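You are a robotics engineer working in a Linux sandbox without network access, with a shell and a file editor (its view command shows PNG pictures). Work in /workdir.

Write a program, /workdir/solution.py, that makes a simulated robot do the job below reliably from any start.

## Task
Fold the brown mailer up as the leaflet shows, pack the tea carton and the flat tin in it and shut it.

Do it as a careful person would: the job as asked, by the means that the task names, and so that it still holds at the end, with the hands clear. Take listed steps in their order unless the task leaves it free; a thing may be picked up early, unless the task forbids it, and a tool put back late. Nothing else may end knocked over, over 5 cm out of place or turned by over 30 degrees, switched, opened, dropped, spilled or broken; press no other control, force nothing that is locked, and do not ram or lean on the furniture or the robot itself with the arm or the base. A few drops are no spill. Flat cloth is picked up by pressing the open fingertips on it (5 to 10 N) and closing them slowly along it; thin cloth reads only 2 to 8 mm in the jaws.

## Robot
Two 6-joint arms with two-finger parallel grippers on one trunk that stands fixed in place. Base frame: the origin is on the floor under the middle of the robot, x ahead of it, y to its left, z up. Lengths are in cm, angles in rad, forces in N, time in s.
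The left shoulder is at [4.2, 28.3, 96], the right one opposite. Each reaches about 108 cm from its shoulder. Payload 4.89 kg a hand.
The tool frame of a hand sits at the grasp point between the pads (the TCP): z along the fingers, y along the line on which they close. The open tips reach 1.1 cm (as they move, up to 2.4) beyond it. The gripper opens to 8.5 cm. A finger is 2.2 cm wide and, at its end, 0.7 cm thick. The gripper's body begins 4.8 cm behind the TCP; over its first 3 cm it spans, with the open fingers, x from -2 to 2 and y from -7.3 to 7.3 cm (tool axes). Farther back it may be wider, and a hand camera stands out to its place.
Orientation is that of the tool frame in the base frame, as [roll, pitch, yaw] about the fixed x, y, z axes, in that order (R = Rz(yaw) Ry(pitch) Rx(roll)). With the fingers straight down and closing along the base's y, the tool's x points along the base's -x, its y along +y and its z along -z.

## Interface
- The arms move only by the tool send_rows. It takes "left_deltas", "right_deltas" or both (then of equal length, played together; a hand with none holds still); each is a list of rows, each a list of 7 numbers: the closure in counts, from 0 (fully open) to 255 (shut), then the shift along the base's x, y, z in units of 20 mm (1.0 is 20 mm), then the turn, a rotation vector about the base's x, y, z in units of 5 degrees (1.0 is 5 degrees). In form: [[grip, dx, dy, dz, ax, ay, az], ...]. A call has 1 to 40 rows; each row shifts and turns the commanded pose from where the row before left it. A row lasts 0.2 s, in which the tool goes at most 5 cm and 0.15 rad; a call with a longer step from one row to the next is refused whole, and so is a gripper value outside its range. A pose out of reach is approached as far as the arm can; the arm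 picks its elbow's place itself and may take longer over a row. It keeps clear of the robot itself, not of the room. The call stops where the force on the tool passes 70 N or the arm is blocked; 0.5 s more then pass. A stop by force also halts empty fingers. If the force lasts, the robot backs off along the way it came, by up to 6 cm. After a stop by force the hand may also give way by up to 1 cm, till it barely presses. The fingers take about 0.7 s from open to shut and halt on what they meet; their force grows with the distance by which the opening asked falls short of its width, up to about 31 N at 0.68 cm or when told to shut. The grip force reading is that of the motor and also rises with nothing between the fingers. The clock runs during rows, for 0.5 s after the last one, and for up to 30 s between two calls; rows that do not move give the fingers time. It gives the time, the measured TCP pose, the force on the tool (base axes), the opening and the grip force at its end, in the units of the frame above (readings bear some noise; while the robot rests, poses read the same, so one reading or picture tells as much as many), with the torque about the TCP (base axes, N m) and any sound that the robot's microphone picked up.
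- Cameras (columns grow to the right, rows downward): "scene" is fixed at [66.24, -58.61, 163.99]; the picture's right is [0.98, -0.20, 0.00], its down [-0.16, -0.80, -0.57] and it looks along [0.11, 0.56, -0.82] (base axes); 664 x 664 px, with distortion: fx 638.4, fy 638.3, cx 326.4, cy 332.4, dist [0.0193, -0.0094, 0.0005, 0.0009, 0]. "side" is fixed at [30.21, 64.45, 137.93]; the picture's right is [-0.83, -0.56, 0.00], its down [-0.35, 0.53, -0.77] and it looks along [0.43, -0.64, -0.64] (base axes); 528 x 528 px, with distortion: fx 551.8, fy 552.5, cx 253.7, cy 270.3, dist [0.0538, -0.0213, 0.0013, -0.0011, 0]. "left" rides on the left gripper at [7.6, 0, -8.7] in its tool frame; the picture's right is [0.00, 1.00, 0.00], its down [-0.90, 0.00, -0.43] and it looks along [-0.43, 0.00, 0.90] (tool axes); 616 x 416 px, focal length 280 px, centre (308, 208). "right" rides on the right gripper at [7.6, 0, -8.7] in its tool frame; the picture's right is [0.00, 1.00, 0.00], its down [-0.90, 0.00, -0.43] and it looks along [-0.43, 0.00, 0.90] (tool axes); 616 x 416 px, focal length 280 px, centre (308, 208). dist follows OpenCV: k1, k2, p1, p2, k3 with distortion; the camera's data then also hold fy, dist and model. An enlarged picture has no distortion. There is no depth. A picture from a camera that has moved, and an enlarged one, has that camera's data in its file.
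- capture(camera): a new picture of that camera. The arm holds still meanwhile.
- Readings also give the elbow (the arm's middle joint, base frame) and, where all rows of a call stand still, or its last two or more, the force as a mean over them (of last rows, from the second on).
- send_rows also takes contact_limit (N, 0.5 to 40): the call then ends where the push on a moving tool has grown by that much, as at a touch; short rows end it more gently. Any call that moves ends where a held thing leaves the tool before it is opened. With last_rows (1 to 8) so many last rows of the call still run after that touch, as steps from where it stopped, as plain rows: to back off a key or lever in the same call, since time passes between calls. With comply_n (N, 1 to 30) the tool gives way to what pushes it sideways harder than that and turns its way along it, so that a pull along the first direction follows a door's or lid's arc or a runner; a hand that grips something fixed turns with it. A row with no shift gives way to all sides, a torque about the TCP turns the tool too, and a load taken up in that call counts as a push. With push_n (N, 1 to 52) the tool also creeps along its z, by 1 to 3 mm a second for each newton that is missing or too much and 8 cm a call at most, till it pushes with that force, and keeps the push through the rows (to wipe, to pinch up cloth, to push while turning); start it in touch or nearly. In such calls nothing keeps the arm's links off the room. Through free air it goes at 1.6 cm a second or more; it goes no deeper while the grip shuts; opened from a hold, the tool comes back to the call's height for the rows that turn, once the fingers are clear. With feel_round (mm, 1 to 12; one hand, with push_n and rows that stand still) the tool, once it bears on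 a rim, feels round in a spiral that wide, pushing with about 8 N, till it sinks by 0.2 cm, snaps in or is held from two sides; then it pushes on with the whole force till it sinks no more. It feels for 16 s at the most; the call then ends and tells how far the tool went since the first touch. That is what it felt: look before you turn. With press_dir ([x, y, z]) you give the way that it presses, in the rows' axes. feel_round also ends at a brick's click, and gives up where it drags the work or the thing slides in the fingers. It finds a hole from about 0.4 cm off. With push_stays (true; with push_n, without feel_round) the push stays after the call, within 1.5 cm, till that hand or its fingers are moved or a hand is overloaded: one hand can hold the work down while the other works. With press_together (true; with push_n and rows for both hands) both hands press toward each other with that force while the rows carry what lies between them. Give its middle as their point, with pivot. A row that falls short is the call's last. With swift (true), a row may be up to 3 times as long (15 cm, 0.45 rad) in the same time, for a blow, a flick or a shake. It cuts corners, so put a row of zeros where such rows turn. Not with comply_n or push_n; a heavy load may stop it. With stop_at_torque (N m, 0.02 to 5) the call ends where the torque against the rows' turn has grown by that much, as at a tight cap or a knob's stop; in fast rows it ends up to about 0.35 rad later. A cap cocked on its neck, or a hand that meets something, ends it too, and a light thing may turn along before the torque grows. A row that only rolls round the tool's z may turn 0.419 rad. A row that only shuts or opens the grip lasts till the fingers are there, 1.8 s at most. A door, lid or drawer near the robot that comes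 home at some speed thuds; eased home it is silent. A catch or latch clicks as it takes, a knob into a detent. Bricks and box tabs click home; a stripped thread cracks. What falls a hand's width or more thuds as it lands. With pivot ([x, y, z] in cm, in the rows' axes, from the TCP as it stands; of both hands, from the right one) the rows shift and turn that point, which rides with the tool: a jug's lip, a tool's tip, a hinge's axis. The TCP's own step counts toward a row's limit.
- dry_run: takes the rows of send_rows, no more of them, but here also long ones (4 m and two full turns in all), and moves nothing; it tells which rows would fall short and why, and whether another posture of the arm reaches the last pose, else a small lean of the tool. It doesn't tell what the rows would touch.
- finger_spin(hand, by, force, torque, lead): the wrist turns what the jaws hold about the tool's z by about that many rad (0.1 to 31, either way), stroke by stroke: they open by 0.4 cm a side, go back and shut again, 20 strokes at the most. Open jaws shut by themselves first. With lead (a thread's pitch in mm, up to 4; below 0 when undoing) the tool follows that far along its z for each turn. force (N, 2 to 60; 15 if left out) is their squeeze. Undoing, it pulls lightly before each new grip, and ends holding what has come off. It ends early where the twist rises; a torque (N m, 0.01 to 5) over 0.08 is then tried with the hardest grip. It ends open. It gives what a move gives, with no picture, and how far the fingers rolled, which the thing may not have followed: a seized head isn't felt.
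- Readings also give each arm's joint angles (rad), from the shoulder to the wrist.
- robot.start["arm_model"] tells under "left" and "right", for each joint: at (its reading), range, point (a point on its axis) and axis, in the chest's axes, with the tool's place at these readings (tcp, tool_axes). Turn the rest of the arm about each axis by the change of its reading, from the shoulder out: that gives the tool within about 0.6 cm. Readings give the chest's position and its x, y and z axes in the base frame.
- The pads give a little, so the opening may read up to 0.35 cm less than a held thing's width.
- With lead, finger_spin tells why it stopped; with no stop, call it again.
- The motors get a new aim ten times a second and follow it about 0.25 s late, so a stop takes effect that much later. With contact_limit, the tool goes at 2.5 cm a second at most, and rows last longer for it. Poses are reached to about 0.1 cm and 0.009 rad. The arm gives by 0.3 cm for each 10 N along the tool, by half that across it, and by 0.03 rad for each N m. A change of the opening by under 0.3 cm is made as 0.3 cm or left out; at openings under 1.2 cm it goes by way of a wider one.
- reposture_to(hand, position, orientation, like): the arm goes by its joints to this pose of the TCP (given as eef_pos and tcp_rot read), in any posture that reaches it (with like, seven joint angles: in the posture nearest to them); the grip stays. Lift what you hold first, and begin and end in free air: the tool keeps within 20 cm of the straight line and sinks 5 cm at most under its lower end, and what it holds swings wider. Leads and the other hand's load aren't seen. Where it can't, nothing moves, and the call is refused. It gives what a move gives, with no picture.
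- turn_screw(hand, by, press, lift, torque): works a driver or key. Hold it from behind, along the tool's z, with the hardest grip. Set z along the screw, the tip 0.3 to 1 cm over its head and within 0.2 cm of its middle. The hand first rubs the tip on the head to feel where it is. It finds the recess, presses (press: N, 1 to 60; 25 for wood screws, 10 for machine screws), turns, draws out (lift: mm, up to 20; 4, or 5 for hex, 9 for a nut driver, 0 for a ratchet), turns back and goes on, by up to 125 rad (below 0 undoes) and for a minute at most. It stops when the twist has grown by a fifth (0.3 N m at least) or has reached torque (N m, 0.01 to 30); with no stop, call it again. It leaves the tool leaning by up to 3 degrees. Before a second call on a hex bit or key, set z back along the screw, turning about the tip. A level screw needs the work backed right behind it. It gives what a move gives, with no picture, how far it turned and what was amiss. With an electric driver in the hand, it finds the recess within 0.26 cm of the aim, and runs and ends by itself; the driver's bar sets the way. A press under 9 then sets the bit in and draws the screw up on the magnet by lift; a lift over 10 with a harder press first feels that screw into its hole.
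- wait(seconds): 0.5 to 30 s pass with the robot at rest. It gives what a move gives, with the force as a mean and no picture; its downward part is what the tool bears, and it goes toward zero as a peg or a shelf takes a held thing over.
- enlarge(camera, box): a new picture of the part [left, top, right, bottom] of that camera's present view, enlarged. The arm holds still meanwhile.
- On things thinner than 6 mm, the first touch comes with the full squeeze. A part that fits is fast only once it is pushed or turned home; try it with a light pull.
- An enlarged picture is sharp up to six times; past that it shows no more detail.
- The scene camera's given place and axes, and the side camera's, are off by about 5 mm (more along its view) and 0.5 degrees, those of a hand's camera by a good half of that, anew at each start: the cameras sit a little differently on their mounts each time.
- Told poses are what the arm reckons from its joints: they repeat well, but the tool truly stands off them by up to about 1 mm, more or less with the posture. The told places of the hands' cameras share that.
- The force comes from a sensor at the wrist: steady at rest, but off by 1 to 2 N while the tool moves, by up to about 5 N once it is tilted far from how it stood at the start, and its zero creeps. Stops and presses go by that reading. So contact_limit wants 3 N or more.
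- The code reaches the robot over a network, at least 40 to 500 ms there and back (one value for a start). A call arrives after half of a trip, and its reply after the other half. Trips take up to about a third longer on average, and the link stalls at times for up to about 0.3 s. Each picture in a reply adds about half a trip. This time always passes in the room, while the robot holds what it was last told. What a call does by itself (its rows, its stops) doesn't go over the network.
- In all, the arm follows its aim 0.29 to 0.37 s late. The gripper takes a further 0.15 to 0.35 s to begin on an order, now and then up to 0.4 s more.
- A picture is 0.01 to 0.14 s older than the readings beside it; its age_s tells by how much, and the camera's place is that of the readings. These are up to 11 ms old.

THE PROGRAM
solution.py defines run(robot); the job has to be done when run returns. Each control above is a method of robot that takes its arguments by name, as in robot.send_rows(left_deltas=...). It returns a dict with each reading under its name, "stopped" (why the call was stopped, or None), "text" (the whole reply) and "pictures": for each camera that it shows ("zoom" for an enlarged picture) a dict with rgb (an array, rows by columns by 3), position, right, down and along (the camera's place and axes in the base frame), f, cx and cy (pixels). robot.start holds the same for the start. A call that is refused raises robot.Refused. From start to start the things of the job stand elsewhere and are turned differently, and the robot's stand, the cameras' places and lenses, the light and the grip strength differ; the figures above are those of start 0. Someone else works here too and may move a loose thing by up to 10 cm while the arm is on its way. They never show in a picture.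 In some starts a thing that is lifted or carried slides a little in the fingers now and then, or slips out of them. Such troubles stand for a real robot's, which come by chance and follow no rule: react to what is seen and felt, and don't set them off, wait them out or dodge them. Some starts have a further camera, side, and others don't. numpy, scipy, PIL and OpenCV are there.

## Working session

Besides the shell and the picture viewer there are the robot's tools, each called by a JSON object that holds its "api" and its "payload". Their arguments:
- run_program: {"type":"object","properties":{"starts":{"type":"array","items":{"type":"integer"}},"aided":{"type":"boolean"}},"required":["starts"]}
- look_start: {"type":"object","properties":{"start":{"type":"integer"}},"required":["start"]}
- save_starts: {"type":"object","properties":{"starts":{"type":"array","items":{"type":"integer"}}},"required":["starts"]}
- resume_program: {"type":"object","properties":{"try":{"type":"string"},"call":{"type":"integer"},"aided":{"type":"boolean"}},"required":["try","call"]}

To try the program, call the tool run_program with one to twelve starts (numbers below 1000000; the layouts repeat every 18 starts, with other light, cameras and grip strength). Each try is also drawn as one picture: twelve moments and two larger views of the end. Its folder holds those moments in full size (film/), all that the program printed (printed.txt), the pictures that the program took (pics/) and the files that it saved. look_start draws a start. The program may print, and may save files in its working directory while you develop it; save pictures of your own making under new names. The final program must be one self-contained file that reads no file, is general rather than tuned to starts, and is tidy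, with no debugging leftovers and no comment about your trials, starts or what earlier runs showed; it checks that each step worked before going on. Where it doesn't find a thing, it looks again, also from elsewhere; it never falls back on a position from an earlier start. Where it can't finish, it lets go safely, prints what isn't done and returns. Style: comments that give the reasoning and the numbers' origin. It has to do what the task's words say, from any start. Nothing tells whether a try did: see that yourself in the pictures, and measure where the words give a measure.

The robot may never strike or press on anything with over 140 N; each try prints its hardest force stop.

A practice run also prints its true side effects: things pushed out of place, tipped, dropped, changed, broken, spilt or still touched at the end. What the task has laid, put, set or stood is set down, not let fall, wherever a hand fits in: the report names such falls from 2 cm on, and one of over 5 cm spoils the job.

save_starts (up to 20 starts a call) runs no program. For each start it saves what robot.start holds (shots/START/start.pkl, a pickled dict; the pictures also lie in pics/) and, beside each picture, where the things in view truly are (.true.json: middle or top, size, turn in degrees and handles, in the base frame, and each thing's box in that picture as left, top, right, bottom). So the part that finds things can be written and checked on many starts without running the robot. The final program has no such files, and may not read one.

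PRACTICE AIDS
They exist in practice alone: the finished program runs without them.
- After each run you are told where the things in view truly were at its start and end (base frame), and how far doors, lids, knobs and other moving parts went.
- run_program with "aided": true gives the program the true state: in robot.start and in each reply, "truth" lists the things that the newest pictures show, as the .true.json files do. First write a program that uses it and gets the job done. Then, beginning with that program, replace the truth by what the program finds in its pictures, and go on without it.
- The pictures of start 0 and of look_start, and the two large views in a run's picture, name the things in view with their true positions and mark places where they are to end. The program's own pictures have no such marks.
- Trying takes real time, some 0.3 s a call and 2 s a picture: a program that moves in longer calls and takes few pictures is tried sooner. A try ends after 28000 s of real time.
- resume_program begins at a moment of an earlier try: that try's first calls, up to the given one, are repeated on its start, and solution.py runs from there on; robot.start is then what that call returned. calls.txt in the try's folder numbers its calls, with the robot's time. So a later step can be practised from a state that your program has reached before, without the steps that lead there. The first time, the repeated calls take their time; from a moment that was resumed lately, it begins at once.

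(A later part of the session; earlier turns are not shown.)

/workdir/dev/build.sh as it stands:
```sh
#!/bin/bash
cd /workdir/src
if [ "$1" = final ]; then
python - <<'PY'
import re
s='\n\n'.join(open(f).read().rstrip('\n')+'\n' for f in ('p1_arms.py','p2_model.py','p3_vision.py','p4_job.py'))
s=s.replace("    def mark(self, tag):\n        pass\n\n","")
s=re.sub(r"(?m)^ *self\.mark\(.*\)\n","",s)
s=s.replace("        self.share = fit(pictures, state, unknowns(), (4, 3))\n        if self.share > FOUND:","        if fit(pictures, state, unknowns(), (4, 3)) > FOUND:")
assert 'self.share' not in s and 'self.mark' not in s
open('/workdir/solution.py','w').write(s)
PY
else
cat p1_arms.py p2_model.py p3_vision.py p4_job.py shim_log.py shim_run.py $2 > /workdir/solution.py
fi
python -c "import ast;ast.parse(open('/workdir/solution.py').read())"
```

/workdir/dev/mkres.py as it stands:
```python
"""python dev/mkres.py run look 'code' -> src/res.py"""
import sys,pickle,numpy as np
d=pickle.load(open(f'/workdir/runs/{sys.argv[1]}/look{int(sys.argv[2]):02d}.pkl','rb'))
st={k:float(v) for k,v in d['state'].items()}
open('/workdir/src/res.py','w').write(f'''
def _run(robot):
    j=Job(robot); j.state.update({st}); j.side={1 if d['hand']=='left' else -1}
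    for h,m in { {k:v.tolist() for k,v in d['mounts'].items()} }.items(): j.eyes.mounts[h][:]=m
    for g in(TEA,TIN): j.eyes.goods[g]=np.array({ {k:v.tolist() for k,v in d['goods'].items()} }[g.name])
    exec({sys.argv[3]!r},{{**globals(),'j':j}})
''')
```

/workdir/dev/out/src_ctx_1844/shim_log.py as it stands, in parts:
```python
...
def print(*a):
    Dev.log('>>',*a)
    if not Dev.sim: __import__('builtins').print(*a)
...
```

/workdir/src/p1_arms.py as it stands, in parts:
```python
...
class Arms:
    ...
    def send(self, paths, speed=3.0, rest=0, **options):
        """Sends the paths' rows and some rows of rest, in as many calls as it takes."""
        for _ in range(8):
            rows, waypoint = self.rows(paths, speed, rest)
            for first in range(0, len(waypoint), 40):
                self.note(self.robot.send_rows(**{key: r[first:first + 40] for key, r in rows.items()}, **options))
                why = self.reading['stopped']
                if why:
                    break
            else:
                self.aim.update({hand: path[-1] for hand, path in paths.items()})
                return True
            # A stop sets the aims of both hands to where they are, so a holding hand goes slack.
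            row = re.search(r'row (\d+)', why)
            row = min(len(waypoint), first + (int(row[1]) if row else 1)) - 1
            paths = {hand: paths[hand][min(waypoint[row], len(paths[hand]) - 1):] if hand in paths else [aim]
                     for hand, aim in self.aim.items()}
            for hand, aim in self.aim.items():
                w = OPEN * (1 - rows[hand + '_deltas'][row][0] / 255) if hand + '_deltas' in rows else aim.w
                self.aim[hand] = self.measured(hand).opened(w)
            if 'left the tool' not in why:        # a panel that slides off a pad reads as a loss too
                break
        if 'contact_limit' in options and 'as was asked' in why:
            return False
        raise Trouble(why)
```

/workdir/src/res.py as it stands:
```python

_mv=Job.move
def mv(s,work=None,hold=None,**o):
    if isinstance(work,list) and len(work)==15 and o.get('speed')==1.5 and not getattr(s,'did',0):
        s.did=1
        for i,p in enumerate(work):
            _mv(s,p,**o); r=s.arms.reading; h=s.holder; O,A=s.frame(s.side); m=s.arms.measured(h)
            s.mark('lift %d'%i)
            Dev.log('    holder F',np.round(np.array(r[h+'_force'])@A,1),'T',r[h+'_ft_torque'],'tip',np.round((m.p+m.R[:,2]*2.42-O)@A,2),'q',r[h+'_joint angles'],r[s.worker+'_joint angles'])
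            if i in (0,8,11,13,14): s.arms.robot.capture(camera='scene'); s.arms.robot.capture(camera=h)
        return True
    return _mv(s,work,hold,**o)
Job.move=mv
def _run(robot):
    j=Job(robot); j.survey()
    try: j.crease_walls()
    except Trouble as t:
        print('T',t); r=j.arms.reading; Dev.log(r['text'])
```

```bash
cd /workdir; cat runs/042_start12606/printed.txt; sed -n 18,75p runs/042_start12606/calls.txt | tr '\n' ';'; ls runs/042_start12606/film; ls runs/042_start12606/pics/*.png | head -24 | xargs -n1 basename | tr '\n' ' '
```

```text
crease_walls: there is no card in the jaws
crease_walls: the front wall is at 1 degrees
roll_side: the right outer wall is at 52 degrees
The mailer is folded, packed and shut.
18 38.1 s send_rows;19 39.8 s send_rows;20 42.5 s send_rows;21 42.6 s capture;22 44.2 s send_rows;23 44.3 s capture;24 47.2 s send_rows;25 49.1 s send_rows;26 50.7 s send_rows;27 52.0 s send_rows;28 54.3 s send_rows;29 57.5 s send_rows;30 60.1 s wait;31 62.6 s send_rows;32 64.3 s send_rows;33 68.7 s send_rows;34 69.6 s send_rows;35 71.5 s send_rows;36 74.4 s send_rows;37 76.5 s send_rows;38 78.1 s send_rows;39 80.0 s send_rows;40 81.6 s send_rows;41 81.7 s capture;42 83.3 s send_rows;43 83.4 s capture;44 90.8 s send_rows;45 95.2 s send_rows;46 96.9 s send_rows;47 98.4 s send_rows;48 98.5 s capture;49 100.1 s send_rows;50 100.2 s capture;51 103.2 s send_rows;52 105.1 s send_rows;53 106.6 s send_rows;54 108.0 s send_rows;55 108.9 s send_rows;56 111.2 s send_rows;57 114.4 s send_rows;58 117.0 s wait;59 120.2 s send_rows;60 122.0 s send_rows;61 126.3 s send_rows;62 127.2 s send_rows;63 129.4 s send_rows;64 130.7 s send_rows;65 135.3 s wait;66 138.1 s send_rows;67 139.6 s send_rows;68 141.6 s send_rows;69 144.3 s send_rows;70 147.5 s send_rows;71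 149.4 s send_rows;72 151.8 s send_rows;73 154.5 s send_rows;74 156.3 s send_rows;75 159.0 s send_rows;00_0s.png
01_28s.png
02_69s.png
03_97s.png
04_126s.png
05_186s.png
06_237s.png
07_336s.png
08_422s.png
09_527s.png
10_733s.png
11_807s.png
000_left.png 000_right.png 000_scene.png 000_side.png 002_left.png 003_right.png 010_left.png 011_right.png 014_left.png 015_right.png 018_left.png 020_right.png 027_right.png 029_right.png 053_right.png 055_right.png 062_right.png 064_right.png 101_right.png 103_right.png 113_right.png 115_right.png 132_left.png 134_left.png 
```

```bash
cd /workdir; sed -n 275,352p src/p3_vision.py; cat > solution.py <<'EOF'
def run(robot):
    s=robot.start
    print(s['text'][:900])
    for c in ('scene','side','left','right'):
        r=robot.capture(camera=c)
    print([(t['name'][13:],t.get('now')) for t in r['truth']])
    print([t for t in r['truth'] if t['name']=='brown mailer'])
EOF
```

```text
        top = on_level(picture, patch, z + height)
        middle, (a, b), yaw = cv2.minAreaRect(top[:, :2].astype(np.float32))
        depth = (top.mean(0) - eye) @ axes[2]
        if depth > 55 or not 0.6 < a * b / length / width < 2.5:
            continue

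        def misfit(q):
            outline = picture.project(block(good, q))
            miss = (outline @ directions).max(0) - (patch @ directions).max(0) - 0.8      # blur rounds it off
            return np.append(miss * depth / picture.f, (q[2] - z) * (0.1 if held else 10))

        best = least_squares(misfit, [*middle, z, yaw + 90 * (a < b)], loss='soft_l1', f_scale=0.15)
        if np.abs(best.fun).mean() < least:
            least, place = np.abs(best.fun).mean(), best.x
    return place


class Eyes:
    """Takes the pictures and keeps what they tell of the mailer and the goods."""

    def __init__(self, robot):
        self.robot = robot
        self.state = dict.fromkeys([*PLACE, 'z', *PANELS], 0.0)
        self.mounts = {hand: np.zeros(6) for hand in HAND.values()}
        self.goods = {}

    def take(self, hand):
        return Picture(self.robot.capture(camera=hand)['pictures'][hand], self.mounts[hand])

    def place(self):
        return [(self.state, key, spread) for key, spread in zip(PLACE, (0.5, 0.5, 1.5))]

    def find_blank(self, pictures):
        """Finds the flat blank anywhere in view, and roughly how high the table is."""
        search(pictures, self.state, 24, 60)
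        unknowns = [(self.state, key, 3) for key in (*PLACE, 'z')]
        return fit(pictures, self.state, unknowns, (10, 7, 4, 3)) > FOUND

    def calibrate(self, pictures):
        """Finds how the cameras sit, some 0.3 cm and degrees off their told places."""
        search(pictures[:2], self.state, 12, 24)
        fit(pictures, self.state, self.place())
        unknowns = [(mount, i, 0.3) for mount in self.mounts.values() for i in range(6)]
        return fit(pictures, self.state, self.place() + unknowns, (7, 4, 3, 3)) > FOUND

    def track(self, pictures, expected):
        """Finds the mailer near its last place and measures the folds expected at given angles."""
        state, before = self.state, dict(self.state)
        state.update(expected)

        def unknowns():                           # a fold that is locked square stays so
            folds = [name for name in PANELS if name in expected or name in STANDING and state['back wall']]
            return self.place() + [(state, name, 5 if name in expected else 2) for name in folds if state[name] != 90]

        if fit(pictures, state, unknowns(), (7, 4)) < FOUND:      # someone may have moved it
            near = dict(state)
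            state.update(expected)
            search(pictures, state, 12, 24)
            fit(pictures, state, unknowns(), (7, 4))
            state.update(max(near, dict(state), key=lambda s: support(pictures, s)))
        for name in PANELS:
            if name in expected:
                low, high = sorted((before[name], expected[name]))
                scan(pictures, state, name, low - 15, high + 20)
                if expected[name] == 90 and abs(state[name] - 90) < 15:
                    state[name] = 90
        self.share = fit(pictures, state, unknowns(), (4, 3))
        if self.share > FOUND:
            return True
        state.update(before)
        return False

    def find_goods(self, picture):
        """Notes the goods that lie on the table in full view, and returns them."""
        places = {good: find_good(picture, good, self.state['z']) for good in (TEA, TIN)}
        found = {good: place for good, place in places.items() if place is not None}
        self.goods.update(found)
        return found
```

{"api": "resume_program", "payload": {"try": "042_start12606", "call": 30, "aided": true}}

```text
start 12606: the program ran to its end; ended at 61 s after 4 calls; force stops 0; side effects: mailer back is still touched; picture: runs/045_start12606/film.png
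truly, at the start (base frame, cm): brown mailer middle [55.0, -3.1, 74.1], turned -74.0 degrees; tea carton middle [54.1, 31.9, 75.0], turned -71.0 degrees; brown mailer inside top [55.4, -3.0, 74.3], turned -74.0 degrees; flat tin middle [55.7, -34.0, 74.9], turned 17.0 degrees; brown mailer left lid wing middle [68.7, 11.5, 74.1], turned to 0.0 degrees (shut 90.0, open 0.0); brown mailer left back ear middle [60.1, 10.0, 74.1], turned to 0.0 degrees (shut 90.0, open 0.0); brown mailer left inner wall middle [49.7, 15.3, 74.1], turned to 0.0 degrees (shut 90.0, open 0.0); brown mailer left wall top middle [50.6, 12.0, 74.1], turned to 0.0 degrees (shut 90.0, open 0.0); brown mailer right inner wall middle [60.3, -21.6, 74.1], turned to 0.0 degrees (shut 90.0, open 0.0); brown mailer right wall top middle [59.4, -18.3, 74.1], turned to 0.0 degrees (shut 90.0, open 0.0); brown mailer left outer wall middle [51.6, 8.6, 74.1], turned to -0.0 degrees (shut 90.0, open 0.0); brown mailer right outer wall middle [58.4, -14.9, 74.1], turned to -0.0 degrees (shut 90.0, open 0.0); brown mailer lid middle [71.6, 1.6, 74.1], turned to -0.0 degrees (shut 90.0, open 0.0); brown mailer right front ear middle [49.9, -16.3, 74.1], turned to -0.0 degrees (shut 90.0, open 0.0); brown mailer tuck flap middle [79.4, 3.9, 74.1], turned to -0.0 degrees (shut 90.0, open 0.0); brown mailer back wall middle [63.4, -0.7, 74.1], turned to -0.0 degrees (shut 90.0, open 0.0)
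truly, at the end (base frame, cm): brown mailer middle [55.0, -3.2, 74.2], turned -74.0 degrees; tea carton middle [54.1, 31.9, 75.0], turned -71.0 degrees; brown mailer inside top [55.4, -3.0, 74.3], turned -74.0 degrees; flat tin middle [55.7, -34.0, 74.9], turned 17.0 degrees; brown mailer back wall middle [63.4, -0.7, 74.1], turned to 0.1 degrees (shut 90.0, open 0.0); brown mailer lid middle [71.6, 1.7, 74.2], turned to 0.2 degrees (shut 90.0, open 0.0); brown mailer right back ear middle [66.4, -11.5, 74.2], turned to 0.0 degrees (shut 90.0, open 0.0); brown mailer left back ear middle [60.1, 10.0, 74.2], turned to 0.0 degrees (shut 90.0, open 0.0); brown mailer right lid wing middle [74.5, -8.2, 74.2], turned to 0.1 degrees (shut 90.0, open 0.0); brown mailer left lid wing middle [68.7, 11.5, 74.2], turned to 0.0 degrees (shut 90.0, open 0.0); brown mailer front wall middle [46.7, -5.6, 74.2], turned to -0.1 degrees (shut 90.0, open 0.0); brown mailer right outer wall middle [58.5, -14.9, 74.2], turned to 0.0 degrees (shut 90.0, open 0.0); brown mailer tuck flap middle [79.4, 3.9, 74.2], turned to -0.0 degrees (shut 90.0, open 0.0); brown mailer right front ear middle [49.9, -16.3, 74.2], turned to -0.1 degrees (shut 90.0, open 0.0); brown mailer left outer wall middle [51.6, 8.6, 74.2], turned to 0.0 degrees (shut 90.0, open 0.0); brown mailer right wall top middle [59.4, -18.3, 74.2], turned to -0.0 degrees (shut 90.0, open 0.0)
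truly, parts that move: brown mailer left lid wing turns from 90 (shut) to 0 (open) degrees: 0 at the start, 0 to 0 on the way, 0 at the end; brown mailer left back ear turns from 90 (shut) to 0 (open) degrees: 0 at the start, 0 to 0 on the way, 0 at the end; brown mailer left inner wall turns from 90 (shut) to 0 (open) degrees: 0 at the start, 0 to 0 on the way, 0 at the end; brown mailer left wall top turns from 90 (shut) to 0 (open) degrees: 0 at the start, 0 to 0 on the way, -0 at the end; brown mailer right inner wall turns from 90 (shut) to 0 (open) degrees: 0 at the start, 0 to 0 on the way, 0 at the end; brown mailer right wall top turns from 90 (shut) to 0 (open) degrees: 0 at the start, 0 to 0 on the way, -0 at the end; brown mailer left outer wall turns from 90 (shut) to 0 (open) degrees: -0 at the start, -0 to 0.9 on the way, 0 at the end; brown mailer right outer wall turns from 90 (shut) to 0 (open) degrees: -0 at the start, -0 to 1 on the way, 0 at the end
clock: 60.1
left_eef_pos: [64.8, -0.87, 76.63]
left_tcp_rot: [-2.614, 0.508, 2.117]
left_force: [-1.1, 1.3, 20.6]
left_mean force: [-1.16, 1.06, 20.49]
left_ft_torque: [-0.32, 0.36, -0.07]
left_width: 0.0
left_finger_force: 16.6
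left_joint angles: [0.218, 0.84, 0.0, 1.546, 2.288, 0.86, -0.983]
left_elbow: [36.71, 34.49, 124.41]
right_eef_pos: [50.96, -7.5, 87.74]
right_tcp_rot: [-3.006, -0.002, -1.295]
right_force: [-1.3, -0.3, -0.2]
right_mean force: [-1.26, -0.36, -0.29]
right_ft_torque: [0.04, -0.18, -0.02]
right_width: 5.04
right_finger_force: 0.0
right_joint angles: [0.426, 0.307, 0.0, 1.993, 2.436, 1.593, -1.422]
right_elbow: [17.4, -36.01, 136.52]
chest position: [-0.04, 0.02, 95.99]
chest axes: [[1.0, 0.0, 0.0005], [0.0, 1.0, 0.0], [-0.0005, 0.0, 1.0]]
[('', None), ('', None), ('inside', None), ('', None), ('back wall', 0.1), ('lid', 0.2), ('right back ear', 0.0), ('left back ear', 0.0), ('right lid wing', 0.1), ('left lid wing', 0.0), ('front wall', -0.1), ('right outer wall', 0.0), ('tuck flap', -0.0), ('right front ear', -0.1), ('left outer wall', 0.0), ('right wall top', -0.0)]
[{'name': 'brown mailer', 'centre': [55.0, -3.2, 74.2], 'size': [18.1, 11.1, 0.3], 'yaw': -74.0, 'tilt': 0, 'foot_top_z': [74.0, 74.3]}]
```

```bash
cd /workdir; python - <<'EOF'
p='src/p1_arms.py'; s=open(p).read()
old='''        """Sends the paths' rows and some rows of rest, in as many calls as it takes."""
        for _ in range(8):
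'''
new='''        """Sends the paths' rows and some rows of rest, in as many calls as it takes."""
        # Stops to go on from, each once: a panel that slides off a pad reads as a loss, and a hand
        # that only holds the card can get a brief jolt through it.
        harmless = ['left the tool'] * 7
        harmless += [f'({hand} hand): the force on the tool passed' for hand in self.aim if hand not in paths]
        while True:
'''
assert old in s; s=s.replace(old,new)
old='''            if 'left the tool' not in why:        # a panel that slides off a pad reads as a loss too
                break
'''
new='''            matches = [text for text in harmless if text in why]
            if not matches:
                break
            harmless.remove(matches[0])
'''
assert old in s; s=s.replace(old,new)
open(p,'w').write(s)
EOF
dev/build.sh final; cat dev/packsheet.py; for r in 15314 16217 17116 20713; do ls runs/042_start$r/pics/*.png | tail -32 | xargs -n1 basename | tr '\n' ' ' | sed 's/.png//g'; echo; done
```

```text
import cv2, numpy as np, sys, glob, os
def sheet(paths,out,cols=6,size=(308,208)):
    ims=[]
    for p in paths:
        im=cv2.resize(cv2.imread(p),size,interpolation=cv2.INTER_AREA); cv2.putText(im,p.split('/')[1].split('start')[1]+' '+p.split('/')[-1][:-4],(3,14),0,0.45,(0,255,255),1); ims.append(im)
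    while len(ims)%cols: ims.append(np.zeros_like(ims[0]))
    cv2.imwrite(out,np.vstack([np.hstack(ims[i:i+cols]) for i in range(0,len(ims),cols)]))
if __name__=='__main__':
    paths=[]
    for a in sys.argv[2:]:
        run,lo,hi=a.split(':')
        ps=[p for p in sorted(glob.glob(f'runs/{run}/pics/*.png')) if int(lo)<=int(os.path.basename(p)[:3])<=int(hi)]
        paths+=ps
    print(len(paths)); sheet(paths,sys.argv[1])
170_left 192_left 194_left 196_right 218_right 220_right 241_right 243_right 246_left 252_left 255_left 271_left 273_left 275_left 278_right 281_right 284_right 291_right 298_right 300_right 302_right 316_right 318_right 320_right 332_right 334_right 347_left 349_left 358_left 360_left 375_left 377_left 
143_left 146_left 167_left 169_left 192_left 194_left 196_right 216_right 218_right 239_right 241_right 244_left 250_left 253_left 268_left 270_left 273_left 276_right 279_right 282_right 288_right 296_right 298_right 300_right 312_right 314_right 327_left 329_left 338_left 340_left 355_left 357_left 
144_left 146_left 167_left 170_left 191_left 193_left 195_right 215_right 217_right 238_right 240_right 243_left 250_left 253_left 268_left 270_left 272_left 275_right 278_right 282_right 288_right 295_right 297_right 300_right 311_right 313_right 326_left 328_left 338_left 340_left 355_left 357_left 
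143_left 145_left 166_left 169_left 191_left 193_left 195_right 215_right 217_right 238_right 240_right 244_left 252_left 255_left 272_left 274_left 276_left 279_right 282_right 285_right 292_right 299_right 301_right 303_right 315_right 317_right 331_left 333_left 343_left 345_left 360_left 362_left 
```

{"api": "run_program", "payload": {"starts": [19809]}}

```text
start 19809: the program ran to its end; ended at 804 s after 313 calls; force stops 0; side effects: none; picture: runs/046_start19809/film.png
truly, at the start (base frame, cm): brown mailer middle [34.8, -1.6, 74.1], turned -58.0 degrees; tea carton middle [34.4, 35.1, 75.0], turned -79.0 degrees; brown mailer inside top [35.1, -1.4, 74.3], turned -58.0 degrees; flat tin middle [37.5, -28.0, 74.9], turned 96.0 degrees; brown mailer tuck flap middle [56.4, 11.7, 74.1], turned to -0.0 degrees (shut 90.0, open 0.0); mailer leaflet middle [74.2, 9.0, 87.3], turned -87.0 degrees; brown mailer right inner wall middle [44.8, -17.9, 74.1], turned to 0.0 degrees (shut 90.0, open 0.0); brown mailer left lid wing middle [44.0, 16.2, 74.1], turned to 0.0 degrees (shut 90.0, open 0.0); brown mailer right wall top middle [43.0, -15.0, 74.1], turned to 0.0 degrees (shut 90.0, open 0.0); brown mailer right back ear middle [47.9, -6.7, 74.1], turned to 0.0 degrees (shut 90.0, open 0.0); brown mailer right lid wing middle [54.9, -1.3, 74.1], turned to 0.0 degrees (shut 90.0, open 0.0); brown mailer lid middle [49.4, 7.4, 74.1], turned to -0.0 degrees (shut 90.0, open 0.0); brown mailer right outer wall middle [41.2, -12.1, 74.1], turned to -0.0 degrees (shut 90.0, open 0.0); brown mailer left back ear middle [36.2, 12.4, 74.1], turned to 0.0 degrees (shut 90.0, open 0.0); brown mailer back wall middle [42.2, 3.0, 74.1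], turned to -0.0 degrees (shut 90.0, open 0.0); brown mailer right front ear middle [33.4, -15.7, 74.1], turned to -0.0 degrees (shut 90.0, open 0.0)
truly, at the end (base frame, cm): brown mailer middle [44.3, 3.0, 74.1], turned -89.0 degrees; tea carton middle [44.6, 3.8, 75.3], turned 92.0 degrees; brown mailer inside top [44.7, 3.0, 74.3], turned -89.0 degrees; flat tin middle [44.9, 3.2, 77.2], turned 0.0 degrees; brown mailer left wall top middle [44.2, 11.8, 80.4], turned to 90.9 degrees (shut 90.0, open 0.0); brown mailer left outer wall middle [44.2, 12.1, 77.3], turned to 89.6 degrees (shut 90.0, open 0.0); brown mailer left back ear middle [47.2, 11.8, 77.1], turned to 89.5 degrees (shut 90.0, open 0.0); brown mailer left lid wing middle [44.3, 10.9, 77.9], turned to 90.2 degrees (shut 90.0, open 0.0); brown mailer left inner wall middle [44.2, 11.4, 77.3], turned to 88.5 degrees (shut 90.0, open 0.0); brown mailer left front ear middle [41.0, 11.7, 77.2], turned to 89.5 degrees (shut 90.0, open 0.0); brown mailer right wall top middle [44.4, -5.8, 80.4], turned to 90.7 degrees (shut 90.0, open 0.0); brown mailer right outer wall middle [44.4, -6.1, 77.3], turned to 89.6 degrees (shut 90.0, open 0.0); brown mailer right back ear middle [47.4, -5.7, 77.1], turned to 89.5 degrees (shut 90.0, open 0.0); brown mailer right inner wall middle [44.4, -5.4, 77.3], turned to 88.7 degrees (shut 90.0, open 0.0); brown mailer right lid wing middle [44.5, -4.8, 77.9], turned to 92.6 degrees (shut 90.0, open 0.0); brown mailer lid middle [44.3, 3.0, 80.2], turned to 91.3 degrees (shut 90.0, open 0.0)
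truly, parts that move: brown mailer tuck flap turns from 90 (shut) to 0 (open) degrees: -0 at the start, -0 to 109 on the way, 88.2 at the end; brown mailer right inner wall turns from 90 (shut) to 0 (open) degrees: 0 at the start, 0 to 109 on the way, 88.7 at the end; brown mailer left lid wing turns from 90 (shut) to 0 (open) degrees: 0 at the start, 0 to 155.7 on the way, 90.2 at the end; brown mailer right wall top turns from 90 (shut) to 0 (open) degrees: 0 at the start, -0.5 to 99.2 on the way, 90.7 at the end; brown mailer right back ear turns from 90 (shut) to 0 (open) degrees: 0 at the start, -30 to 150.7 on the way, 89.5 at the end; brown mailer right lid wing turns from 90 (shut) to 0 (open) degrees: 0 at the start, 0 to 158.7 on the way, 92.6 at the end; brown mailer lid turns from 90 (shut) to 0 (open) degrees: -0 at the start, -4.9 to 91.4 on the way, 91.3 at the end; brown mailer right outer wall turns from 90 (shut) to 0 (open) degrees: -0 at the start, -0.1 to 90.3 on the way, 89.6 at the end
The mailer is folded, packed and shut.
```

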